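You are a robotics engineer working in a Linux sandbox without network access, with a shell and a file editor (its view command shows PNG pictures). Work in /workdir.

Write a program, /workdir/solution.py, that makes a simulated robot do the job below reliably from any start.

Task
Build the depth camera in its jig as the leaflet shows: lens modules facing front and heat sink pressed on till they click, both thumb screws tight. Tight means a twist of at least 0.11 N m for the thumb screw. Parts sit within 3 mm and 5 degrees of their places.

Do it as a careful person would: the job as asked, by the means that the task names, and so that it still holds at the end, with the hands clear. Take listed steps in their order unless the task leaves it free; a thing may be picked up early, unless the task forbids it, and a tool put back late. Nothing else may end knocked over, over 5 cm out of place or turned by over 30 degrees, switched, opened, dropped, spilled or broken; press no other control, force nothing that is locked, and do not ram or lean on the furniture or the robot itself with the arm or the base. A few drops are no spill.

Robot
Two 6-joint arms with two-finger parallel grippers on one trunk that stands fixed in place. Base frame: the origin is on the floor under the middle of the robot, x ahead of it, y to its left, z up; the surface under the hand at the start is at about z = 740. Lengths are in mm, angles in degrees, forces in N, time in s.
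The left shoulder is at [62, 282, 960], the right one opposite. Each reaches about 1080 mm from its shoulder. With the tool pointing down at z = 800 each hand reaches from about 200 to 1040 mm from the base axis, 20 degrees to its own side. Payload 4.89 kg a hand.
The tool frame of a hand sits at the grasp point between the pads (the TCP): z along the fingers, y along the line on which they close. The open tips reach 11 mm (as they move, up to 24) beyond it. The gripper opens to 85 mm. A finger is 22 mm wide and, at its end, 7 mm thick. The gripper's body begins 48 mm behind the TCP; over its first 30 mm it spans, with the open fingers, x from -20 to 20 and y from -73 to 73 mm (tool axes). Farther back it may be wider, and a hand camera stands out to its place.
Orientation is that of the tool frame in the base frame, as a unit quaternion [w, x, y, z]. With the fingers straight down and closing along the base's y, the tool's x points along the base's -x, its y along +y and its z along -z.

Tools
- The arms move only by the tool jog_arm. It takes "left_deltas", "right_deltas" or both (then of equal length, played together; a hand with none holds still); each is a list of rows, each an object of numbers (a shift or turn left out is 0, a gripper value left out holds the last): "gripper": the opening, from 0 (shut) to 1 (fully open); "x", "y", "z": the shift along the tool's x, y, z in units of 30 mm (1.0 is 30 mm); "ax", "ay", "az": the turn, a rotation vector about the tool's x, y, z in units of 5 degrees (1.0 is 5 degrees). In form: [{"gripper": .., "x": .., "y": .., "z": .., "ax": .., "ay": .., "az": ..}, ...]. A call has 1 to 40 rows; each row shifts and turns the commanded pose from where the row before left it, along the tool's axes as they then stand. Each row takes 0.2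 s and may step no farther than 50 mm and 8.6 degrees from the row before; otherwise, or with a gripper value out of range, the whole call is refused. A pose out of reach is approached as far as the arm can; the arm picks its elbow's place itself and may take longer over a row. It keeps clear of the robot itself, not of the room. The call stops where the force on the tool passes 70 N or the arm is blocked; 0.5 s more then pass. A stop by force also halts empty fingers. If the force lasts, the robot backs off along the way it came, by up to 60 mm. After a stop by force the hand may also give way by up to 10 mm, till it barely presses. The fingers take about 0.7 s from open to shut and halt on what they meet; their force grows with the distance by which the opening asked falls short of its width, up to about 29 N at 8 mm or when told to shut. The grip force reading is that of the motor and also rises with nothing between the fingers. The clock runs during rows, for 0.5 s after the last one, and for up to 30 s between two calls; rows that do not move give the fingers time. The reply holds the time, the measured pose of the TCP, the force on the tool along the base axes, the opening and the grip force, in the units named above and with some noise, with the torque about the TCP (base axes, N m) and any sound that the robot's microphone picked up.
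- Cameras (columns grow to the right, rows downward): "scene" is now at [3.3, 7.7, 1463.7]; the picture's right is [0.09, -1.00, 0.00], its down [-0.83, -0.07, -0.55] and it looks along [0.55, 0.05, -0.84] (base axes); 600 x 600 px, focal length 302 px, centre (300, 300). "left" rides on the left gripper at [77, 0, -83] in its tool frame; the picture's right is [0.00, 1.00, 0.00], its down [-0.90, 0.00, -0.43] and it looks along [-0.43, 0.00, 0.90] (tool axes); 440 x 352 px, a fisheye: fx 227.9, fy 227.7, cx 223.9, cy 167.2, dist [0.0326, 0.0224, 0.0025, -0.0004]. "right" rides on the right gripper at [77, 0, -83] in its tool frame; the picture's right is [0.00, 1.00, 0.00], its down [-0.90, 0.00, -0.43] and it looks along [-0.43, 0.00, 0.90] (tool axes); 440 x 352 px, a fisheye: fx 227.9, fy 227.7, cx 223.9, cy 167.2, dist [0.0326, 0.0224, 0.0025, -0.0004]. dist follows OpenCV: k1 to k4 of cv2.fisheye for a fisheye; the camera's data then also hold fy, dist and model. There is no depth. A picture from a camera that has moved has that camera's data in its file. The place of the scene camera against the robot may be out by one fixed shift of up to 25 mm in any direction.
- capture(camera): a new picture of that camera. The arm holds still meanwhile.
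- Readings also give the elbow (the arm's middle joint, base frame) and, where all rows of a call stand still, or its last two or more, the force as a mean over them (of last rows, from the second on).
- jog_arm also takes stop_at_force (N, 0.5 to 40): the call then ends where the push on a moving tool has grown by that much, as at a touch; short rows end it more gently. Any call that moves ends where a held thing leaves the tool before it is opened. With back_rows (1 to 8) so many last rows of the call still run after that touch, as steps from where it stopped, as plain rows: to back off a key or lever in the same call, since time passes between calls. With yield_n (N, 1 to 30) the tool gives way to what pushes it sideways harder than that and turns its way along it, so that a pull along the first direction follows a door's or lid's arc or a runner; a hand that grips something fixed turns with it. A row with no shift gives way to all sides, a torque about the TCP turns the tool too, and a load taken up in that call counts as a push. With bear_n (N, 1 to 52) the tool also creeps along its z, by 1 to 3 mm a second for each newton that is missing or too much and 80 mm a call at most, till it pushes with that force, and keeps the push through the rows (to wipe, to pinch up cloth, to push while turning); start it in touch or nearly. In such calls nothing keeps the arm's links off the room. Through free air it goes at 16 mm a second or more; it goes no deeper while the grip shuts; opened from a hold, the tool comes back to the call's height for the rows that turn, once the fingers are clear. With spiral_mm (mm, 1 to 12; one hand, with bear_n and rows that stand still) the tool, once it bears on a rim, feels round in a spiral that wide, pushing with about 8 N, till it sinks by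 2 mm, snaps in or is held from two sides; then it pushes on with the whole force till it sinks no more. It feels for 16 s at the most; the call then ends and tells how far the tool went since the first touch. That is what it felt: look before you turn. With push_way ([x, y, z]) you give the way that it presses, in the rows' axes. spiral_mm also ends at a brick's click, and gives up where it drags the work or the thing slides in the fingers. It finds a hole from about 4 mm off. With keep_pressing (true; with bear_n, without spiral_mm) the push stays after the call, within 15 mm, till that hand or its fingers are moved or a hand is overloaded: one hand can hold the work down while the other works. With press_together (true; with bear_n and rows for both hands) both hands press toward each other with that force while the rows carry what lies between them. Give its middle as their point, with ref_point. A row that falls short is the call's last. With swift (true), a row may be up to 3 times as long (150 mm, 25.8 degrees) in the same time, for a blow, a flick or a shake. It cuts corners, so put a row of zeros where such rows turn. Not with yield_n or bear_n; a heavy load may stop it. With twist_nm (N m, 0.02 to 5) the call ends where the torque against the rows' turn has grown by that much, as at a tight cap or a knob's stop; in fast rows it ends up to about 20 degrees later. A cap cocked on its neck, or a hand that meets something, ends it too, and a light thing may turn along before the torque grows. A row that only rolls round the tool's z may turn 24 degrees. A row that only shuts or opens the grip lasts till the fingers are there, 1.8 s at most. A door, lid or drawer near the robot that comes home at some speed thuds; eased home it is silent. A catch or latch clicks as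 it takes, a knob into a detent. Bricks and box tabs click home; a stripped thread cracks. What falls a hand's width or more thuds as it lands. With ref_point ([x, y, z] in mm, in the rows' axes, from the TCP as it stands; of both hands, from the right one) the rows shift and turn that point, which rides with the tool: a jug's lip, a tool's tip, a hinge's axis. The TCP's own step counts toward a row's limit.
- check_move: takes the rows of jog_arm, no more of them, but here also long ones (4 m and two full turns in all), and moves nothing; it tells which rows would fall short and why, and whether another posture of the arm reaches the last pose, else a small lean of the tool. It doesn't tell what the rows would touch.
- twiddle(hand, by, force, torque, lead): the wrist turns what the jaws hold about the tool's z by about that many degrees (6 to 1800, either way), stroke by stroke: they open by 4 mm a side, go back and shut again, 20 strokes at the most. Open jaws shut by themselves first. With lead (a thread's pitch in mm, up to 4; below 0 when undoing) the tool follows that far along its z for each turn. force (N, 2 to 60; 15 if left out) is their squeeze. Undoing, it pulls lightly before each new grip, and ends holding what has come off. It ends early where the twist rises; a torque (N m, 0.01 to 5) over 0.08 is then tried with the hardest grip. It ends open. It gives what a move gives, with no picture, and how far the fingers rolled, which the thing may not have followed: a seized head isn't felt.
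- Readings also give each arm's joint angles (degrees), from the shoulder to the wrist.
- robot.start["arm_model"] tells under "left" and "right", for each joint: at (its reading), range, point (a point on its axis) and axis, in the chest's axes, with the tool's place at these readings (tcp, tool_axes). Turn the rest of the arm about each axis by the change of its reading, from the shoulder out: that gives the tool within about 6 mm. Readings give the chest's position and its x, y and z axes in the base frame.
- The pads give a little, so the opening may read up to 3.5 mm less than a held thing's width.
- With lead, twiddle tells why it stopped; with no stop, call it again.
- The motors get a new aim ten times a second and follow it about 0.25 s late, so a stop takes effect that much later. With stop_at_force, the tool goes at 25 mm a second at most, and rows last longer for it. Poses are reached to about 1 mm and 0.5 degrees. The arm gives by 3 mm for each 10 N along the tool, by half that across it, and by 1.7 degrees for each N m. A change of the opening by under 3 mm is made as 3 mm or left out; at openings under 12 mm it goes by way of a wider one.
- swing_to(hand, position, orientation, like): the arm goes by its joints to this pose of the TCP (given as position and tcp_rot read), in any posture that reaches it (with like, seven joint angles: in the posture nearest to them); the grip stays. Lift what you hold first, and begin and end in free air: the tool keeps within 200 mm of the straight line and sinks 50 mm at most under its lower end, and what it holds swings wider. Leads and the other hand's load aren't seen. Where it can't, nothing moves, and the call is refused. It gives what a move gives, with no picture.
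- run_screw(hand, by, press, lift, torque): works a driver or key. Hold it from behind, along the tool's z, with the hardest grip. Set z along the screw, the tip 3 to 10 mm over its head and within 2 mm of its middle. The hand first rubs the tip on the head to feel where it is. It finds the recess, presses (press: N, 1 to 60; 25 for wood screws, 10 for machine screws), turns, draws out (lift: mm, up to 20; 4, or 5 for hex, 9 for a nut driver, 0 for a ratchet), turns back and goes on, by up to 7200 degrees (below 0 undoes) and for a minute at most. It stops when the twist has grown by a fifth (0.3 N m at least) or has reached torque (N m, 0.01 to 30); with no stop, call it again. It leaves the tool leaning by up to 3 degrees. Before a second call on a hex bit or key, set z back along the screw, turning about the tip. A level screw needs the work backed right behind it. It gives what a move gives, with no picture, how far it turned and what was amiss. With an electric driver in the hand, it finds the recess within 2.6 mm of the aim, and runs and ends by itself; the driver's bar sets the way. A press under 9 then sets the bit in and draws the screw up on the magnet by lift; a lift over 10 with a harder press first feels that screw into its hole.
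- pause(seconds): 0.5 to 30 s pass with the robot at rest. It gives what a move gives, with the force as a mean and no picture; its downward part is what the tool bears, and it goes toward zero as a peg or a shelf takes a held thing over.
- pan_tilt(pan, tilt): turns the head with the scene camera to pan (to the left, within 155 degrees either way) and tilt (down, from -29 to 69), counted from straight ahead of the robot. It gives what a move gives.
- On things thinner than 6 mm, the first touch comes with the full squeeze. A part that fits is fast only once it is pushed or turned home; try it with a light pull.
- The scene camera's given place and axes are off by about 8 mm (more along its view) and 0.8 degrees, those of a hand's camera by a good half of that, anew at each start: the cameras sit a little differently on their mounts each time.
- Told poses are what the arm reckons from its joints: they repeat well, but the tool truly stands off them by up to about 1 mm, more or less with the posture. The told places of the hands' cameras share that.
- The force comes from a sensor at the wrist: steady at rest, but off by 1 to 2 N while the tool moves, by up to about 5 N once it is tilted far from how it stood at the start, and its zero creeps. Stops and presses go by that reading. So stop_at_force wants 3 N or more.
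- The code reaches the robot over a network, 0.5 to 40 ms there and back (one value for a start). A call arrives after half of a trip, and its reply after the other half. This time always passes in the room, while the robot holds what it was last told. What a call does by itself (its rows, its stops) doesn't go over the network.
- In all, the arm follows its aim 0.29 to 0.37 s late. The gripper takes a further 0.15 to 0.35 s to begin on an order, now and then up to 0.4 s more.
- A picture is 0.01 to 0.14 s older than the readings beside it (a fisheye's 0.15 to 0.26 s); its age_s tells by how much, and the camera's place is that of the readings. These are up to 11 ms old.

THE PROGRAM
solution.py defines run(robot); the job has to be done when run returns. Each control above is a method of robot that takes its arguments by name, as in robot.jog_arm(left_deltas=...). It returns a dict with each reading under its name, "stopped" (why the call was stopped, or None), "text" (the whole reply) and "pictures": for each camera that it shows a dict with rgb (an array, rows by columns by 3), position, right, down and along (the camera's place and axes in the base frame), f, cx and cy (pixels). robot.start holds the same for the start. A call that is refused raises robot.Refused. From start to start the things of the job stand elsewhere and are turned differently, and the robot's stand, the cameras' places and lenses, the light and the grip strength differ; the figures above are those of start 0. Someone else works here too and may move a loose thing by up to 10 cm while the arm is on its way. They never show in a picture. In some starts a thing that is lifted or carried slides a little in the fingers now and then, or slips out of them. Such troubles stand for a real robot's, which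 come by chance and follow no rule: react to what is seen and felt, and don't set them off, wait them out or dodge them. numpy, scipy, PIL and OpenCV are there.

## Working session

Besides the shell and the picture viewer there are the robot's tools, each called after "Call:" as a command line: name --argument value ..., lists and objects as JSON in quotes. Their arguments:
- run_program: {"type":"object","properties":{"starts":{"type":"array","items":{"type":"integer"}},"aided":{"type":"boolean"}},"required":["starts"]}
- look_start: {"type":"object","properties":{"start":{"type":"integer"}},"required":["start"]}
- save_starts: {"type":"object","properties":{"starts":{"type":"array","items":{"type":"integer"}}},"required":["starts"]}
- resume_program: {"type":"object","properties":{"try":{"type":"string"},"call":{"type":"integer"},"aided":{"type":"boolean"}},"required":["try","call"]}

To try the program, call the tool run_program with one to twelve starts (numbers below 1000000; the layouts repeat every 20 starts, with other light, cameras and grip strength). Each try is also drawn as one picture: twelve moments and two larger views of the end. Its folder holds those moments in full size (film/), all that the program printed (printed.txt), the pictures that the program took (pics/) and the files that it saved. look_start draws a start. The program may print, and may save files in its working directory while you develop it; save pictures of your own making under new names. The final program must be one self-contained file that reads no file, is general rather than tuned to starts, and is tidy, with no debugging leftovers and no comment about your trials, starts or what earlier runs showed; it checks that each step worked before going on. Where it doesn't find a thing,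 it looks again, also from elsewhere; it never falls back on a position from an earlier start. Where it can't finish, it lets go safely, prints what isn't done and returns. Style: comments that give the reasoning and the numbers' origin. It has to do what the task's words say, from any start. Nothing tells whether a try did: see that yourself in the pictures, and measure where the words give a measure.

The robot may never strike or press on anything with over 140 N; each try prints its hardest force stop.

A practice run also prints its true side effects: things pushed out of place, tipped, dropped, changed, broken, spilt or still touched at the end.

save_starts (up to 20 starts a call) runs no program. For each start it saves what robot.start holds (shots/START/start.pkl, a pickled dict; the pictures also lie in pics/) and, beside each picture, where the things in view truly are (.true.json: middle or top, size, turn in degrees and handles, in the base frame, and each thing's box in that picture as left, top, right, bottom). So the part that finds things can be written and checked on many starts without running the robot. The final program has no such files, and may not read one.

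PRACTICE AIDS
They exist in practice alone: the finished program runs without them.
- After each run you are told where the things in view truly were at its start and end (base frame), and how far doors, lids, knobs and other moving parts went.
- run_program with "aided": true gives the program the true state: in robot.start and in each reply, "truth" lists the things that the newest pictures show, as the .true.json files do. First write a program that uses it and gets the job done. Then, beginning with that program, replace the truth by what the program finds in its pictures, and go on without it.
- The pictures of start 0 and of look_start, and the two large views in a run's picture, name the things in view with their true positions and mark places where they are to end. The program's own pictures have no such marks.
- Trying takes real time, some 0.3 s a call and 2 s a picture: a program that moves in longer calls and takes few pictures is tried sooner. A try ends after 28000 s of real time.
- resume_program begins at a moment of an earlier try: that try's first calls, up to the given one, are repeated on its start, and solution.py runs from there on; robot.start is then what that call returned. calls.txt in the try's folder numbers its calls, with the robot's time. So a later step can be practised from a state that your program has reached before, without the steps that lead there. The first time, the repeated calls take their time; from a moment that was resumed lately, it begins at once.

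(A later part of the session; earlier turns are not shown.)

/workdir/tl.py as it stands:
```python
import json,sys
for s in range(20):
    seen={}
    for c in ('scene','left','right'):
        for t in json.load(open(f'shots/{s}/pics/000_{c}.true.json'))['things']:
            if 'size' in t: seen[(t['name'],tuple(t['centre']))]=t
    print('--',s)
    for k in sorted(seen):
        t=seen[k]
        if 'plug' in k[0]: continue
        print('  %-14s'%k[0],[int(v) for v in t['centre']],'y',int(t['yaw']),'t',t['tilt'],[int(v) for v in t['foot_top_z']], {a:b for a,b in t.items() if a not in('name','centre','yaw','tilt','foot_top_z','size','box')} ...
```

```bash
cd /workdir && ls && cat build.sh && wc -l src/*.py dev/*.py && cat src/a_geom.py src/b_shape.py
```

```text
__pycache__
build.sh
crop.py
dev
mont.py
pics
runs
shots
solution.py
src
start0
tl.py
v
#!/bin/bash
# build.sh [extra dev files]: solution.py = src/* + extras
cd /workdir; cat src/*.py "$@" > solution.py; python3 -m py_compile solution.py
   77 src/a_geom.py
   99 src/b_shape.py
  138 src/c_parts.py
  163 src/d_view.py
  109 src/f_arm.py
   44 dev/base.py
  114 dev/core0.py
   33 dev/dbg.py
   17 dev/e1.py
   38 dev/e2.py
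   37 dev/e3.py
    6 dev/logs.py
   37 dev/m1.py
   28 dev/m2.py
   20 dev/m3.py
   74 dev/m4.py
   15 dev/m5.py
   79 dev/t1.py
   46 dev/t2.py
   37 dev/tl.py
 1211 total
import numpy as np
import cv2
from scipy import ndimage
from scipy.spatial.transform import Rotation

# ---------------------------------------------------------------------------
# Poses are 4 x 4 matrices in mm; angles are in degrees.
# ---------------------------------------------------------------------------
UP = np.array([0.0, 0.0, 1.0])


def unit(v):
    v = np.asarray(v, float)
    return v / np.maximum(np.linalg.norm(v, axis=-1, keepdims=True), 1e-12)


def pose(position=(0, 0, 0), axes=None):
    T = np.eye(4)
    T[:3, 3] = position
    if axes is not None:
        T[:3, :3] = axes
    return T


def shift(x=0.0, y=0.0, z=0.0):
    return pose((x, y, z))


def turn(x=0.0, y=0.0, z=0.0):
    """The pose that turns by the rotation vector (x, y, z)."""
    return pose(axes=cv2.Rodrigues(np.radians([x, y, z], dtype=float))[0])


def motion(six):
    """The pose of three shifts and a rotation vector."""
    return shift(*six[:3]) @ turn(*six[3:])


def inv(T):
    return pose(-T[:3, :3].T @ T[:3, 3], T[:3, :3].T)


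def apply(T, points):
    return np.asarray(points, float) @ T[:3, :3].T + T[:3, 3]


def rotvec(T):
    return Rotation.from_matrix(T[:3, :3]).as_rotvec(degrees=True)


def apart(A, B):
    """The distance and the angle between two poses."""
    return np.linalg.norm(A[:3, 3] - B[:3, 3]), np.linalg.norm(rotvec(inv(A) @ B))


def angle(a, b):
    return np.degrees(np.arccos(np.clip(unit(a) @ unit(b), -1, 1)))


def heading(v):
    return np.degrees(np.arctan2(v[1], v[0]))


def wrap(a):
    return (a + 180) % 360 - 180


def level(bearing):
    """The horizontal unit vector of that heading."""
    return np.array([np.cos(np.radians(bearing)), np.sin(np.radians(bearing)), 0.0])


def frame(position, z, y):
    """The pose whose z axis is z and whose y axis is as near to y as can be."""
    z = unit(z)
    x = unit(np.cross(y, z))
    return pose(position, np.stack([x, np.cross(z, x), z], 1))


# ---------------------------------------------------------------------------
# Shapes: the edges that a camera can see of a thing, and the solids that hide them.
# ---------------------------------------------------------------------------
class Shape:
    """Points along edges (with their directions), plus boxes and rods that block the view."""

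    def __init__(self, spacing=2.0):
        self.spacing = spacing
        self.points, self.tangents = np.zeros((0, 3)), np.zeros((0, 3))
        self.boxes, self.rods = [], []

    def count(self, length):
        return max(1, int(round(length / self.spacing)))

    def add(self, points, tangents):
        self.points = np.vstack([self.points, points])
        self.tangents = np.vstack([self.tangents, np.broadcast_to(tangents, points.shape)])

    def line(self, a, b):
        a, b = np.array(a, float), np.array(b, float)
        length = np.linalg.norm(b - a)
        margin = min(1.0 / length, 0.4)    # corners blur into each other: keep 1 mm off them
        n = self.count(length)
        t = margin + (1 - 2 * margin) * (np.arange(n) + 0.5) / n
        self.add(a + t[:, None] * (b - a), (b - a) / length)

    def loop(self, corners):
        for a, b in zip(corners, corners[1:] + corners[:1]):
            self.line(a, b)

    def rectangle(self, x0, x1, y0, y1, z):
        self.loop([(x0, y0, z), (x1, y0, z), (x1, y1, z), (x0, y1, z)])

    def circle(self, centre, radius, axis=2):
        n = max(10, self.count(2 * np.pi * radius))
        t = 2 * np.pi * np.arange(n)[:, None] / n
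        u, v = np.eye(3)[(axis + 1) % 3], np.eye(3)[(axis + 2) % 3]
        self.add(centre + radius * (np.cos(t) * u + np.sin(t) * v), np.cos(t) * v - np.sin(t) * u)

    def box(self, x0, x1, y0, y1, z0, z1, edges="top sides foot"):
        (x0, x1), (y0, y1) = sorted((x0, x1)), sorted((y0, y1))
        self.boxes.append([(x0, y0, z0), (x1, y1, z1)])
        if "top" in edges:
            self.rectangle(x0, x1, y0, y1, z1)
        if "foot" in edges:
            self.rectangle(x0, x1, y0, y1, z0)
        if "sides" in edges:
            for x in (x0, x1):
                for y in (y0, y1):
                    self.line((x, y, z0), (x, y, z1))

    def rod(self, start, length, radius, axis=2, edges="top sides foot"):
        start = np.array(start, float)
        n = self.count(length) if "sides" in edges else 0
        self.rods.append((start, length, radius, axis, n))
        if "foot" in edges:
            self.circle(start, radius, axis)
        if "top" in edges:
            self.circle(start + length * np.eye(3)[axis], radius, axis)

    def edges(self, eye):
        """All edge points and directions, with the outlines of the rods as seen from eye."""
        points, tangents = [self.points], [self.tangents]
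        for start, length, radius, axis, n in self.rods:
            along = np.eye(3)[axis]
            to_eye = (eye - start) * (1 - along)
            c = min(radius / max(np.linalg.norm(to_eye), 1e-6), 1.0)
            spine = start + along * (1 + (length - 2) * (np.arange(n)[:, None] + 0.5) / max(n, 1))
            for side in (-1, 1):
                out = c * unit(to_eye) + side * np.sqrt(1 - c * c) * np.cross(along, unit(to_eye))
                points.append(spine + radius * out)
                tangents.append(np.tile(along, (n, 1)))
        return np.vstack(points), np.vstack(tangents)

    def hides(self, points, eye, grow=-0.05):
        """Which of the points lie behind the solids, each grown by that much, as seen from eye."""
        d = eye - points
        d = np.where(np.abs(d) < 1e-9, 1e-9, d)
        hidden = np.zeros(len(points), bool)
        if self.boxes:
            b = np.array(self.boxes, float)
            t0 = (b[:, 0, None] - grow - points) / d
            t1 = (b[:, 1, None] + grow - points) / d
            enter, leave = np.minimum(t0, t1).max(2), np.maximum(t0, t1).min(2)
            hidden |= ((enter < leave) & (leave > 0) & (enter < 1)).any(0)
        for start, length, radius, axis, _ in self.rods:
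            across = [i for i in range(3) if i != axis]
            p, q = (points - start)[:, across], d[:, across]
            a, b = (q * q).sum(1), (p * q).sum(1)
            square = b * b - a * ((p * p).sum(1) - (radius + grow) ** 2)
            root = np.sqrt(np.maximum(square, 0))
            t0 = (start[axis] - grow - points[:, axis]) / d[:, axis]
            t1 = (start[axis] + length + grow - points[:, axis]) / d[:, axis]
            enter = np.maximum((-b - root) / a, np.minimum(t0, t1))
            leave = np.minimum((root - b) / a, np.maximum(t0, t1))
            hidden |= (square > 0) & (enter < leave) & (leave > 0) & (enter < 1)
        return hidden
```

```bash
cd /workdir && cat src/c_parts.py src/d_view.py
```

```text
# ---------------------------------------------------------------------------
# The things. All sizes were measured on the parts with the hand cameras.
# Each part's frame is that of the finished camera seen from its front: x to the
# right, y to the back, z up.
# ---------------------------------------------------------------------------
BENCH_Z = 740.0      # the task's figure for the bench top
PAD_Z = 745.0        # the foam pads are 5 mm thick
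JIG_Z = 750.0        # the jig's plate is 10 mm thick

CASE_FLOOR, CASE_TOP = 4.0, 36.0
POSTS = [(-40.0, 48.0), (40.0, 48.0)]
SOCKETS = {"red": (-30.0, -27.0), "yellow": (0.0, -27.0), "blue": (30.0, -27.0), "heat sink": (0.0, 27.0)}
BOARD_TOP, CAN_TOP = 2.0, 16.0
BOARD_IN_CASE = shift(0, -7, 8)     # the board's holes (y = 29) on the case's pins (y = 22)
PLATE_IN_CASE = shift(0, -56.1, CASE_FLOOR)
COVER_IN_CASE = shift(0, 0, CASE_TOP + 3)
HEAD_RADIUS, HEAD_HEIGHT, SHAFT_LENGTH = 9.0, 13.5, 9.3
TUBE_HEIGHT = 16.0


def case_shape():
    """The case with its jig; the origin is the middle of the case's underside."""
    s = Shape(3.0)
    s.box(-51.5, 51.5, -61, 61, 0, CASE_FLOOR, "")
    s.box(-51.5, 51.5, 58.3, 61, 0, CASE_TOP, "")
    s.loop([(x, y, CASE_TOP) for x, y in [(-51.4, -60.9), (-51.4, 60.9), (51.4, 60.9), (51.4, -60.9),
                                          (48.6, -60.9), (48.6, 58.1), (-48.6, 58.1), (-48.6, -60.9)]])
    s.line((-48, 58.1, CASE_FLOOR), (48, 58.1, CASE_FLOOR))
    s.box(-76.7, 76.7, -83.4, 83.4, -10, -0.3, "top")
    for k in (-1, 1):
        s.box(k * 48.6, k * 51.4, -60.9, 60.9, 0, CASE_TOP, "")
        s.line((k * 48.6, -50, CASE_FLOOR), (k * 48.6, 58, CASE_FLOOR))
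        s.rod((k * 40, 48.1, CASE_FLOOR), CASE_TOP - CASE_FLOOR, 5.75)
        s.circle((k * 40, 48.1, CASE_TOP), 2.6)
        for y0, y1 in ((-60.9, -58.7), (-53.5, -51.3)):
            s.box(k * 43.7, k * 48.6, y0, y1, CASE_FLOOR, 33.8, "top")
        for j in (-1, 1):
            s.line((k * 51.4, j * 60.9, 10), (k * 51.4, j * 60.9, CASE_TOP))
            s.circle((k * 69.1, j * 76.1, -0.3), 4.9)
            s.box(k * 30, k * 52, j * 61.5, j * 71.5, -0.3, 2.5, "")
            s.box(k * 52, k * 62, j * 35, j * 71.5, -0.3, 8, "")
    return s


def board_shape():
    """The origin is the middle of the board's underside. The metal can is its handle."""
    s = Shape(2.5)
    s.box(-41.8, 41.8, -40.8, 40.8, 0, BOARD_TOP, "top")
    s.box(-19.8, 19.8, -1.8, 9.7, BOARD_TOP, CAN_TOP - 0.3, "top sides")
    s.rectangle(-8.2, 8.2, 19.8, 34.2, 2.5)
    for k in (-1, 1):
        s.circle((k * 33, 29, BOARD_TOP), 2.65)
    for name, (x, y) in SOCKETS.items():
        a, b = (18.55, 9.55) if name == "heat sink" else (9.55, 8.55)
        for wall in (0, 1.95):
            s.rectangle(x - a - wall, x + a + wall, y - b - wall, y + b + wall, 4.6)
    return s


def lens_shape():
    """The origin is the middle of the foot; the barrel points to -y."""
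    s = Shape(1.5)
    s.box(-9, 9, -8, 8, 0.8, 18.5)
    s.rod((0, -13.5, 10), 5.5, 5.85, axis=1)
    return s


def sink_shape():
    """The origin is the middle of the foot; five fins run along x."""
    s = Shape(2.0)
    s.box(-17.9, 17.9, -9, 9, 1.5, 17.7, "top sides")
    for y in np.arange(-7.1, 8, 2.03):
        s.line((-17, y, 17.7), (17, y, 17.7))
    return s


def plate_shape():
    """The origin is the middle of the lower edge."""
    s = Shape(2.0)
    s.box(-47.2, 47.2, -1.85, 1.85, 3.6, 27.6, "")
    s.box(-43.6, 43.6, -1.85, 1.85, 0, 31.2, "")
    outline = [(-43.6, 0), (-47.2, 3.6), (-47.2, 27.6), (-43.6, 31.2), (43.6, 31.2), (47.2, 27.6), (47.2, 3.6), (43.6, 0)]
    for y in (-1.85, 1.85):
        s.loop([(x, y, z) for x, z in outline])
        for x in (-30, 0, 30):
            s.circle((x, y, 15.6), 9.3, axis=1)
    for x, z in outline:
        s.line((x, -1.85, z), (x, 1.85, z))
    return s


def cover_shape():
    """The origin is the middle of the upper face; a rim under the cover fits into the case."""
    s = Shape(3.0)
    s.box(-51.3, 51.3, -60.9, 60.9, -3, 0, "top")
    s.box(-7.35, 7.35, -33.6, 29.1, 0, 11.6)
    for x, y in POSTS:
        s.circle((x, y, 0), 3.0)
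        s.circle((x, y, 0), 3.0)    # twice, for only the holes tell the back from the front
    return s


def screw_shape():
    """The origin is where the shaft meets the head; z points out of the head."""
    s = Shape(1.5)
    s.rod((0, 0, 0.2), HEAD_HEIGHT - 0.2, HEAD_RADIUS)
    s.rod((0, 0, -SHAFT_LENGTH + 0.5), SHAFT_LENGTH - 0.3, 2.35, edges="sides foot")
    return s


def tube_shape():
    """A screw's stand on the pad; the origin is its mouth."""
    s = Shape(1.5)
    s.rod((0, 0, -TUBE_HEIGHT), TUBE_HEIGHT, 10.0)
    s.circle((0, 0, 0), 2.85)
    return s


def tip_reach(gap):
    """How far the finger tips stand beyond the TCP: they swing on 57.5 mm links, from 11 mm (open) to 24."""
    return np.sqrt(57.5 ** 2 - (gap / 2 - 5.5) ** 2) - 33.0


def hand_shape(gap):
    """The gripper in its tool frame. Its edges are those of the pads that face the camera."""
    s, tip = Shape(1.5), tip_reach(gap)
    for k in (-1, 1):
        s.box(-11, 11, k * gap / 2, k * (gap / 2 + 7), tip - 38, tip, "")
        s.box(-8, 8, k * gap / 2, k * (gap / 2 + 13), tip - 38, tip - 6, "")
        s.box(-19, 19, k * gap / 2, k * (gap / 2 + 32), tip - 60, tip - 36, "")
    s.box(-25, 25, -75, 75, -90, tip - 60, "")
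    s.box(-60, 40, -45, 45, -150, -75, "")
    return s


CASE, TUBE = case_shape(), tube_shape()


# ---------------------------------------------------------------------------
# Pictures, and fitting shapes to their edges.
# ---------------------------------------------------------------------------
MOUNT = frame((77, 0, -83), (-0.430, 0, 0.903), (-0.903, 0, -0.430))    # a hand's camera in its tool frame


class View:
    """One picture of a hand camera, with all that tells where it was taken from."""

    def __init__(self, picture, arm):
        self.rgb = picture["rgb"]
        # Scaled to one mean brightness, so that edge strengths mean the same in any light.
        self.image = self.rgb.astype(np.float32) * np.float32(140 / max(np.percentile(self.rgb, 70), 20))
        self.size = np.array(self.rgb.shape[1::-1])
        self.focal = np.array([picture["f"], picture["fy"]])
        self.centre = np.array([picture["cx"], picture["cy"]])
        self.dist = np.asarray(picture["dist"], float)
        self.told = frame(picture["position"], picture["along"], picture["down"])
        self.tool = self.told @ inv(MOUNT)
        self.arm, self.gap = arm, arm.gap
        self.hand = hand_shape(arm.gap)

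    @property
    def pose(self):
        return self.told @ self.arm.mount_error

    def pixels(self, local):
        """Points in the camera's own frame to pixels, by OpenCV's fisheye model."""
        r = np.maximum(np.hypot(local[..., 0], local[..., 1]), 1e-9)
        t = np.arctan2(r, local[..., 2])
        bent = t * np.polyval([*self.dist[::-1], 1.0], t * t)
        return local[..., :2] * (bent / r)[..., None] * self.focal + self.centre

    def project(self, points):
        return self.pixels(apply(inv(self.pose), points))

    def rays(self, uv):
        m = (np.asarray(uv, float) - self.centre) / self.focal
        bent = np.maximum(np.linalg.norm(m, axis=-1), 1e-9)
        t = bent
        for _ in range(10):
            t = bent / np.polyval([*self.dist[::-1], 1.0], t * t)
        local = np.concatenate([m * (np.sin(t) / bent)[..., None], np.cos(t)[..., None]], -1)
        return local @ self.pose[:3, :3].T

    def on_plane(self, uv, z):
        d, eye = self.rays(uv), self.pose[:3, 3]
        return eye + d * ((z - eye[2]) / np.minimum(d[..., 2], -1e-3))[..., None]

    def sees(self, points, others=(), margin=4):
        """Which points (base frame) are in the picture and hidden neither by the hand nor by the others."""
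        uv, eye = self.project(points), self.pose[:3, 3]
        free = ((uv > margin) & (uv < self.size - 1 - margin)).all(1)
        for shape, T, grow in [(self.hand, self.tool, 1.2)] + [(s, T, -0.05) for s, T in others]:
            free &= ~shape.hides(apply(inv(T), points), apply(inv(T), eye), grow)
        return free

    def outline(self, shape, T, others=()):
        """The visible edge points of a shape: in its own frame, in the picture, and their directions there."""
        eye = apply(inv(T), self.pose[:3, 3])
        points, tangents = shape.edges(eye)
        placed = apply(T, points)
        uv = self.project(placed)
        d = self.project(apply(T, points + tangents)) - uv
        keep = np.linalg.norm(d, axis=1) > 0.3 * self.focal[0] / np.linalg.norm(eye)    # not seen end on
        if shape is not self.hand:
            keep &= ~shape.hides(points, eye) & self.sees(placed, others)
        return points[keep], uv[keep], unit(d[keep])


def sample(image, uv, how=cv2.INTER_LINEAR):
    flat = np.asarray(uv, np.float32).reshape(-1, np.shape(uv)[-2], 2)
    values = cv2.remap(image, flat[..., 0], flat[..., 1], how, borderMode=cv2.BORDER_REPLICATE)
    return values.reshape(*np.shape(uv)[:-1], -1)


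class Matches:
    """For each visible edge point of a shape, the colour step in the picture within reach pixels across it."""

    def __init__(self, view, shape, T, reach, others=()):
        self.view = view
        self.points, uv, along = view.outline(shape, T, others)
        self.normals = along[:, ::-1] * [-1, 1]
        self.offsets = self.weights = np.zeros(len(uv))
        self.found = uv
        if not len(uv):
            return
        s = np.arange(-reach - 1.5, reach + 1.51, 0.25)
        across = uv[:, None] + s[:, None] * self.normals[:, None]
        profile = sum(sample(view.image, across + k * along[:, None], cv2.INTER_CUBIC) for k in (-1.2, 0, 1.2)) / 3
        slope = np.linalg.norm(ndimage.gaussian_filter1d(profile, 2, axis=1, order=1) * 4, axis=2)
        before, here, after = slope[:, :-2], slope[:, 1:-1], slope[:, 2:]
        peaks = (here >= before) & (here > after) & (np.abs(s[1:-1]) <= reach)
        merit = peaks * np.minimum(here, 25) * np.exp(-0.5 * (s[1:-1] / (0.6 * reach)) ** 2)
        best = np.arange(len(uv)), merit.argmax(1)
        a, b, c = before[best], here[best], after[best]
        # Grain alone makes steps of up to about 3 grey levels a pixel; from 15 on an edge is beyond doubt.
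        self.weights = np.clip((b - 3) / 12, 0, 1) * (merit[best] > 0)
        top = s[1:-1][best[1]] + 0.125 * (a - c) / np.minimum(a - 2 * b + c, -1e-6)
        self.offsets = np.where(self.weights > 0, top, 0)
        self.found = uv + self.offsets[:, None] * self.normals

    def errors(self, in_camera):
        return ((self.view.pixels(apply(in_camera, self.points)) - self.found) * self.normals).sum(1)

    def agreement(self):
        return self.weights * np.exp(-0.5 * (self.offsets / 0.7) ** 2)


def improve(errors, x, weights, scale, sigmas):
    """One robust Gauss-Newton step on errors(x), with a pull of x towards zero as loose as sigmas."""
    e = errors(x)
    J = np.stack([(errors(x + 0.01 * d) - e) / 0.01 for d in np.eye(len(x))], 1)
    pull, step = 1 / np.asarray(sigmas, float) ** 2, np.zeros(len(x))
    for _ in range(5):
        w = weights / (1 + ((e + J @ step) / scale) ** 2) ** 2
        step = -np.linalg.solve(J.T @ (J * w[:, None]) + np.diag(pull), J.T @ (w * e) + pull * x)
    return x + step


def fit(shape, guess, views, sigmas, reaches=(3, 2, 1.5, 1.2), others=(), about=None):
    """Moves a shape onto its edges in the views. Gives the pose and the share of the edges that agree.

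    sigmas are the shifts and turns to be expected, in the frame about (the guess itself if none is given).
    """
    about = guess if about is None else about
    own, x = inv(about) @ guess, np.zeros(6)
    cameras = [inv(view.pose) @ about for view in views]
    for reach in reaches:
        sets = [Matches(view, shape, about @ motion(x) @ own, reach, others) for view in views]

        def errors(x):
            T = motion(x) @ own
            return np.concatenate([m.errors(camera @ T) for m, camera in zip(sets, cameras)])

        x = improve(errors, x, np.concatenate([m.weights for m in sets]), 0.5 * reach, sigmas)
    T = about @ motion(x) @ own
    return T, agreement(shape, T, views, others)


def agreement(shape, T, views, others=()):
    shares = np.concatenate([Matches(view, shape, T, 1.5, others).agreement() for view in views])
    return shares.sum() / (len(shares) + 8)    # a few chance hits on a mostly hidden shape must not count


def calibrate(arm, views, case):
    """Finds how the camera truly sits on the hand, and the case as this arm reckons it, from views of the case."""
    x = np.zeros(12)
    for reach in (6, 5, 4, 3, 2, 1.5, 1.2, 1.2):
        sets = [Matches(view, CASE, case @ motion(x[6:]), reach) for view in views]

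        def errors(x):
            mount, T = motion(x[:6]), case @ motion(x[6:])
            return np.concatenate([m.errors(inv(m.view.told @ mount) @ T) for m in sets])

        # The task gives the mount's error as about 4 mm and half a degree.
        x = improve(errors, x, np.concatenate([m.weights for m in sets]), 0.5 * reach,
                    [4, 4, 4, 0.5, 0.5, 0.5, 20, 20, 1, 0.3, 0.3, 10])
        arm.mount_error = motion(x[:6])
    case = case @ motion(x[6:])
    return case, agreement(CASE, case, views)
```

```bash
cd /workdir && cat src/f_arm.py dev/dbg.py dev/tl.py dev/t1.py dev/t2.py
```

```text
# ---------------------------------------------------------------------------
# The arms.
# ---------------------------------------------------------------------------
FULL_GAP = 85.0
FINGERS_DOWN = turn(y=180)     # the task's "straight down" pose: the camera is on the robot's side
GIVE = 0.5                     # mm that the arm gives for each newton, as measured when it presses down


class Trouble(Exception):
    """A step did not come out as it should."""


def hand_down(position, bearing=0.0, lean=0.0):
    """The tool pointing down, its camera looking towards that heading; a lean above 0 raises the camera."""
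    return shift(*position) @ turn(z=bearing) @ FINGERS_DOWN @ turn(y=lean)


class Arm:
    def __init__(self, robot, side, state):
        self.robot, self.side, self.state = robot, side, state
        self.sign = 1 if side == "left" else -1
        # The TCP's reading stands off the camera's told place by a fixed fraction of a mm. The camera's counts.
        told = robot.start["pictures"][side]
        self.bias = (frame(told["position"], told["along"], told["down"]) @ inv(MOUNT))[:3, 3] - state[side + "_position"]
        self.aim = self.pose    # the commanded pose, which the rows of jog_arm build on
        self.mount_error = np.eye(4)
        self.base_joint = np.array(robot.start["arm_model"][side]["point"][0][:2])
        self.heard = ""

    @property
    def pose(self):
        w, x, y, z = self.state[self.side + "_tcp_rot"]
        return pose(self.state[self.side + "_position"] + self.bias, Rotation.from_quat([x, y, z, w]).as_matrix())

    @property
    def gap(self):
        return self.state[self.side + "_finger_gap"]

    @property
    def force(self):
        return np.array(self.state.get(self.side + "_mean force", self.state[self.side + "_ft_force"]))

    def call(self, control, **arguments):
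        reply = getattr(self.robot, control)(**arguments)
        if "clock" in reply:
            self.state.clear()
            self.state.update(reply)
        self.heard += reply["text"]
        return reply

    def look(self):
        return View(self.call("capture", camera=self.side)["pictures"][self.side], self)

    def split(self, T):
        """A tool pose as its lean (a rotation vector) and its heading, counted from the middle of the wrist's range."""
        z = -T[:3, 2]
        lean = unit(np.cross(UP, z)) * angle(UP, z)
        bearing = heading(-(turn(*-lean) @ T)[:3, 0])
        return lean, wrap(bearing - self.middle(T[:3, 3]))

    def middle(self, position):
        """The heading of the arm's plane, at which the last joint reads 0. The wrist stands 134 mm off that plane."""
        out = position[:2] - self.base_joint
        return heading(out) + self.sign * np.degrees(np.arcsin(134 / max(np.linalg.norm(out), 200)))

    def path(self, start, goal, step):
        """Poses along a straight line. The turn goes the way that keeps the last joint within its 175 degrees."""
        (lean0, roll0), (lean1, roll1) = self.split(start), self.split(goal)
        a, b = start[:3, 3], goal[:3, 3]
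        bearing0, bearing1 = roll0 + self.middle(a), roll1 + self.middle(b)
        turning = np.linalg.norm(lean1 - lean0) + abs(bearing1 - bearing0)
        n = int(max(np.linalg.norm(b - a) / step, turning / 8)) + 1
        return [shift(*(a + t * (b - a))) @ turn(*(lean0 + t * (lean1 - lean0)))
                @ turn(z=bearing0 + t * (bearing1 - bearing0)) @ FINGERS_DOWN for t in np.arange(1, n + 1) / n]

    def rows(self, poses):
        steps = [inv(a) @ b for a, b in zip([self.aim] + poses, poses)]
        return [dict(zip(("x", "y", "z", "ax", "ay", "az"), map(float, [*(s[:3, 3] / 30), *(rotvec(s) / 5)])))
                for s in steps]

    def play(self, poses, gap=None, **options):
        """Runs through the poses. Gives the reason if the robot stopped on the way."""
        for i in range(0, len(poses), 40):
            part = poses[i:i + 40]
            rows = self.rows(part)
            if gap is not None and i == 0:
                rows[0]["gripper"] = float(np.clip(gap / FULL_GAP, 0, 1))
            stopped = self.call("jog_arm", **{self.side + "_deltas": rows}, **options)["stopped"]
            self.aim = self.pose if stopped else part[-1]
            if stopped:
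                return stopped
        return None

    def move(self, *goals, step=45.0, gap=None, **options):
        """Moves through free air, by way of each goal."""
        poses, start = [], self.aim
        for goal in goals:
            poses += self.path(poses[-1] if poses else start, goal, step)
        # Two rows of rest: the arm follows 0.37 s late at the worst, and a picture may be 0.26 s old.
        stopped = self.play(poses + poses[-1:] * 2, gap, **options)
        if apart(start, self.aim)[0] > 8 and apart(self.aim, self.pose)[0] > 0.5:
            self.aim = self.pose    # errors in the commanded pose must not add up
        return stopped

    def grip(self, gap):
        self.play([self.aim], gap)
        return self.gap


# ---- dev only
import json as _json, time as _time
_LOG=open('calls.jsonl','w') if not globals().get('OFFLINE') else None
_call=Arm.call
def _logged(self,control,**a):
    import sys
    t=_time.time(); r=_call(self,control,**a)
    f=sys._getframe(1); names=[]
    while f and len(names)<7: names.append(f.f_code.co_name); f=f.f_back
    d={k:v for k,v in r.items() if k not in('pictures',)}
    d.update(control=control,side=self.side,stack=names,aim=self.aim.round(4).tolist(),mount=self.mount_error.round(5).tolist(),gap=self.gap,real=_time.time()-t,
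             args={k:(len(v) if k.endswith('deltas') else v) for k,v in a.items()},tag=getattr(self,'tag',None))
    _LOG.write(_json.dumps(d,default=lambda o:np.asarray(o).tolist())+'\n'); _LOG.flush()
    for line in r['text'].split('\n'):
        if not line.startswith(('clock','left_','right_','chest','head pan','left joints','right joints')) and line.strip() and line!='taken': print('   >>',r.get('clock'),line[:300])
    return r
if _LOG: Arm.call=_logged
def fmt(T): return '%s %s'%(np.round(T[:3,3],2).tolist(),np.round(rotvec(T),2).tolist())

class Resumed:
    def __init__(s,robot):
        s.r=robot; st=dict(robot.start)
        if len(st.get('pictures',{}))<3:
            st=dict(robot.pause(seconds=.5)); st['pictures']={}; tr={}
            for c in('scene','left','right'):
                r=robot.capture(camera=c); st['pictures'][c]=r['pictures'][c]
                for t in r.get('truth',[]): tr[t['name'],str(t.get('centre'))]=t
            st['truth']=list(tr.values())
            st['arm_model']={h:{'point':[[60,y,0]]} for h,y in(('left',420),('right',-420))}
        s.start=st
    def __getattr__(s,n): return getattr(s.r,n)


SH=dict(board=board_shape(),lens=lens_shape(),sink=sink_shape(),plate=plate_shape(),cover=cover_shape(),screw=screw_shape())
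def looking(arm,P,bearing,lean,d,off=(0,0)):
    T=hand_down((0,0,0),bearing,lean); C=T@MOUNT
    T[:3,3]=np.array(P)-C[:3,3]-C[:3,:3]@[off[0],off[1],d]; return T
def st(arm,tag,case=None):
    print(tag,'z %.2f aimz %.2f'%(arm.pose[2,3],arm.aim[2,3]),'dxy',np.round(arm.pose[:2,3]-arm.aim[:2,3],2),'F',arm.force,'gap',arm.gap,arm.state[arm.side+'_finger_force'])
def calib(arm,case):
    vs=[]
    for b,l,d in((0,0,210),(75*arm.sign*-1,-20,175),(75*arm.sign,20,185),(0,-25,175)):
        arm.move(looking(arm,case[:3,3]+[0,0,18],b,l,d,(0,-15))); vs.append(arm.look())
    case,sc=calibrate(arm,vs,case); print('calib',fmt(case),sc,fmt(arm.mount_error))
    for v in vs: print(fmt(inv(case)@fit(CASE,case,[v],[3]*6)[0]))
    return case
def locate(arm,sh,T,bearing,d=170):
    vs=[]
    for l in(-22,12):
        arm.move(looking(arm,T[:3,3],bearing,l,d,(0,-10))); vs.append(arm.look())
    T,sc=fit(sh,T,vs,[5,5,5,8,8,5],(6,4,3,2,1.5,1.2)); print('located',fmt(T),sc); return T
def pick(arm,sh,T,G,w,big):
    goal=T@G
    arm.move(shift(z=45)@goal,gap=w+16)
    v=arm.look(); T2,sc=fit(sh,T,[v],[1,1,.3,.3,.3,1]); print('hover',fmt(inv(T)@T2),sc); T=T2; goal=T@G
    arm.move(goal,step=15); st(arm,'down')
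    arm.grip(0); st(arm,'gripped')
    H=inv(arm.pose)@T
    arm.move(shift(z=70)@goal,step=20); st(arm,'lifted')
    return H
def inhand(arm,sh,H,v,big):
    T,sc=fit(sh,v.tool@H,[v],[2,2,2 if big else .3,1,2,2],about=v.tool@shift(z=20))
    H2=inv(v.tool)@T; print('inhand',fmt(H2),'change',fmt(inv(H)@H2),sc); return H2
def lower(arm,goal,n=8,top=6,dz=1.2):
    arm.move(shift(z=top)@goal,step=10); st(arm,'above'); f0=arm.force
    for i in range(n):
        arm.play([shift(z=-dz)@arm.aim]*3); print('  h %.2f'%(arm.pose[2,3]-goal[2,3]),end=' '); st(arm,'')
        if abs(arm.force[2]-f0[2])>lower.limit: break


SH=dict(board=board_shape(),lens=lens_shape(),sink=sink_shape(),plate=plate_shape(),cover=cover_shape(),screw=screw_shape())
def looking(arm,P,bearing,lean,d,off=(0,0)):
    T=hand_down((0,0,0),bearing,lean); C=T@arm.told_mount
    T[:3,3]=np.array(P)-C[:3,3]-C[:3,:3]@[off[0],off[1],d]; return T
def st(arm,tag,case=None):
    print(tag,'z %.2f aimz %.2f'%(arm.pose[2,3],arm.aim[2,3]),'dxy',np.round(arm.pose[:2,3]-arm.aim[:2,3],2),'F',arm.force,'gap',arm.gap,arm.state[arm.side+'_finger_force'])
def calib(arm,case):
    vs=[]
    for b,l,d in((0,0,210),(75*arm.sign*-1,22,175),(75*arm.sign,-15,185),(0,25,175)):
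        arm.move(looking(arm,case[:3,3]+[0,0,18],b,l,d,(0,-15))); vs.append(arm.look())
        print(fmt(inv(arm.pose)@vs[-1].told))
    case,sc=calibrate(arm,vs,case); print('calib',fmt(case),sc,fmt(arm.mount_error))
    for v in vs: print(fmt(inv(case)@fit(CASE,case,[v],[3]*6)[0]))
    return case
def locate(arm,sh,T,bearing,d=170):
    vs=[]
    for l in(25,-10):
        arm.move(looking(arm,T[:3,3],bearing,l,d,(0,-10))); vs.append(arm.look())
    T,sc=fit(sh,T,vs,[5,5,5,8,8,5],(6,4,3,2,1.5,1.2)); print('located',fmt(T),sc); return T
def pick(arm,sh,T,G,w,big):
    goal=T@G
    arm.move(shift(z=45)@goal,gap=w+16)
    v=arm.look(); T2,sc=fit(sh,T,[v],[1,1,.3,.3,.3,1]); print('hover',fmt(inv(T)@T2),sc); T=T2; goal=T@G
    arm.move(goal,step=15); st(arm,'down')
    arm.grip(0); st(arm,'gripped')
    H=inv(arm.pose)@T
    arm.move(shift(z=70)@goal,step=20); st(arm,'lifted')
    return H
def inhand(arm,sh,H,v,big):
    T,sc=fit(sh,v.tool@H,[v],[2,2,2 if big else .3,1,2,2],about=v.tool@shift(z=20))
    H2=inv(v.tool)@T; print('inhand',fmt(H2),'change',fmt(inv(H)@H2),sc); return H2
def lower(arm,goal,n=8,top=6,dz=1.2):
    arm.move(shift(z=top)@goal,step=10); st(arm,'above'); f0=arm.force
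    for i in range(n):
        arm.play([shift(z=-dz)@arm.aim]*3); print('  h %.2f'%(arm.pose[2,3]-goal[2,3]),end=' '); st(arm,'')
        if abs(arm.force[2]-f0[2])>lower.limit: break
def run(robot):
    state=dict(robot.start); L,R=Arm(robot,'left',state),Arm(robot,'right',state)
    tr=robot.start['truth']
    def TT(n,z0,i=0,dy=0):
        t=sorted([t for t in tr if t['name']==n],key=lambda t:t['centre'][1])[i]
        return shift(t['centre'][0],t['centre'][1],t['foot_top_z'][0]+z0)@turn(z=t['yaw'])@shift(y=dy)
    R.move(hand_down((420,-480,1000)))
    case=calib(L,TT('camera case',0))
    # finger tips on the bench
    p=case[:3,3]+[-130,0,0]
    L.move(hand_down((p[0],p[1],800)),gap=20); lower.limit=6; lower(L,hand_down((p[0],p[1],740+tip_reach(20))),top=4)
    L.move(hand_down((p[0],p[1],880)),gap=85)
    T=TT('circuit board',0); T=locate(L,SH['board'],T,28)
    G=shift(0,4,CAN_TOP-10+tip_reach(12))@FINGERS_DOWN
    if L.split(T@G)[1]**2>L.split(T@G@turn(z=180))[1]**2: G=G@turn(z=180)
    H=pick(L,SH['board'],T,G,12,True)
    H=inhand(L,SH['board'],H,L.look(),True)
    L.move(shift(z=45)@case@BOARD_IN_CASE@inv(H)); v=L.look()
    H=inhand(L,SH['board'],H,v,True)
    c2,sc=fit(CASE,case,[v],[1,1,.5,.1,.1,.3],others=[(SH['board'],v.tool@H)]); print('case',fmt(inv(case)@c2),sc)
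    L.move(shift(z=15)@c2@BOARD_IN_CASE@inv(H),step=15)
    lower(L,c2@BOARD_IN_CASE@inv(H),n=16,top=10)
    L.grip(20); L.move(shift(z=60)@L.aim,step=15)
    B=locate(L,SH['board'],case@BOARD_IN_CASE,0,175); print('board in case',fmt(inv(case)@B))
    for i,(name,flip) in enumerate((('red',0),('blue',0),('yellow',0),('heat sink',0))):
        lens=i<3; sh=SH['lens' if lens else 'sink']
        T=TT('lens module',0,i,3) if lens else TT('heat sink',0)
        G=shift(0,-2.8,6+tip_reach(22))@FINGERS_DOWN if lens else shift(0,0,7+tip_reach(36))@turn(z=90)@FINGERS_DOWN
        if L.split(T@G)[1]**2>L.split(T@G@turn(z=180))[1]**2: G=G@turn(z=180)
        L.move(shift(z=30)@L.aim,gap=85)
        T=locate(L,sh,T,heading(-(T@G)[:3,0]),160)
        H=pick(L,sh,T,G,22 if lens else 36,False)
        H=inhand(L,sh,H,L.look(),False)
        seat=shift(*SOCKETS[name],BOARD_TOP)
        L.move(shift(z=70)@B@seat@inv(H),shift(z=30)@B@seat@inv(H)); v=L.look()
        H=inhand(L,sh,H,v,False)
        B2,sc=fit(SH['board'],B,[v],[1,1,.3,.1,.1,.5],others=[(sh,v.tool@H),(CASE,case)]); print('board',fmt(inv(B)@B2),sc)
        lower.limit=22; lower(L,B2@seat@inv(H),n=14,top=5)
        L.play([shift(z=5)@L.aim]*3); st(L,'eased')
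        L.grip(L.gap+5); L.move(shift(z=60)@L.aim,step=15)
    L.move(looking(L,B[:3,3],0,0,175),gap=85); L.look()
def run(robot):
    robot=Resumed(robot)
    state=dict(robot.start); L,R=Arm(robot,'left',state),Arm(robot,'right',state)
    L.move(hand_down((420,480,1000)))
    case=calib(R,shift(595,-70,750)@turn(z=-90))
    def best(T,G):
        return G@turn(z=180) if R.split(T@G)[1]**2>R.split(T@G@turn(z=180))[1]**2 else G
    # plate
    sh=SH['plate']; T=locate(R,sh,shift(463,-279,745)@turn(z=-82),8,170)
    G=best(T,shift(0,0,31.2-6.5+tip_reach(4))@FINGERS_DOWN)
    H=pick(R,sh,T,G,4,False); H=inhand(R,sh,H,R.look(),False)
    R.move(shift(z=70)@case@PLATE_IN_CASE@inv(H),shift(z=42)@case@PLATE_IN_CASE@inv(H)); v=R.look()
    H=inhand(R,sh,H,v,False)
    c2,sc=fit(CASE,case,[v],[1,1,.5,.1,.1,.3],others=[(sh,v.tool@H)]); print('case',fmt(inv(case)@c2),sc)
    lower.limit=6; lower(R,c2@PLATE_IN_CASE@inv(H),n=14,top=33,dz=2.7)
    R.play([shift(z=1.5)@R.aim]*2); R.grip(14); R.move(shift(z=60)@R.aim,step=15)
    R.move(R.aim,gap=85)
    T=locate(R,sh,case@PLATE_IN_CASE,0,170); print('plate in case',fmt(inv(case)@T))
    # cover
    sh=SH['cover']; R.move(shift(z=40)@R.aim)
    T=locate(R,sh,shift(641.8,-247.75,750.7)@turn(-.54,5,7),60,190)
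    G=best(T,shift(0,-2,2.5+tip_reach(15))@turn(z=90)@FINGERS_DOWN)
    H=pick(R,sh,T,G,15,True); H=inhand(R,sh,H,R.look(),True)
    R.move(shift(z=60)@case@COVER_IN_CASE@inv(H))
    # look at the cover's underside with the other hand
    L.move(looking(L,case[:3,3]+[0,0,85],-90,-60,260)); L.look(); L.move(hand_down((420,480,1000)))
    R.move(shift(z=30)@case@COVER_IN_CASE@inv(H)); v=R.look()
    H=inhand(R,sh,H,v,True)
    c2,sc=fit(CASE,case,[v],[1,1,.5,.1,.1,.3],others=[(sh,v.tool@H)]); print('case',fmt(inv(case)@c2),sc)
    lower.limit=8; lower(R,c2@COVER_IN_CASE@inv(H),n=10,top=8,dz=1.5)
    R.play([shift(z=3)@R.aim]*2); R.grip(26); R.move(shift(z=60)@R.aim,step=15); R.move(R.aim,gap=85)
    cov=locate(R,sh,case@COVER_IN_CASE,0,180); print('cover in case',fmt(inv(case)@cov))
    # first screw
    sh=SH['screw']; R.move(shift(z=40)@R.aim)
    T=locate(R,sh,shift(552,-373,761),0,160); T=shift(*T[:3,3])
    G=shift(z=3+tip_reach(18))@FINGERS_DOWN
    H=pick(R,sh,T,G,18,False); H=inhand(R,sh,H,R.look(),False)
    seat=shift(*apply(cov,(*POSTS[1],0)))
    R.move(shift(z=70)@seat@inv(H),shift(z=30)@seat@inv(H)); v=R.look(); H=inhand(R,sh,H,v,False)
    c2,sc=fit(SH['cover'],cov,[v],[1,1,.3,.1,.1,.3],others=[(sh,v.tool@H)]); print('cover',fmt(inv(cov)@c2),sc)
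    seat=shift(*apply(c2,(*POSTS[1],0)))
    goal=hand_down(seat[:3,3]-(FINGERS_DOWN@H)[:3,3])
    lower.limit=5; lower(R,goal,n=10,top=12,dz=1.5)
    for i in range(3):
        r=R.call('twiddle',hand='right',by=720,force=15,torque=.16,lead=.8); R.aim=R.pose; st(R,'twiddled'); print('h',R.pose[2,3]-goal[2,3], r['stopped'],{k:v for k,v in r.items() if not k.startswith(('left','chest','text','truth'))})
        R.look()
```

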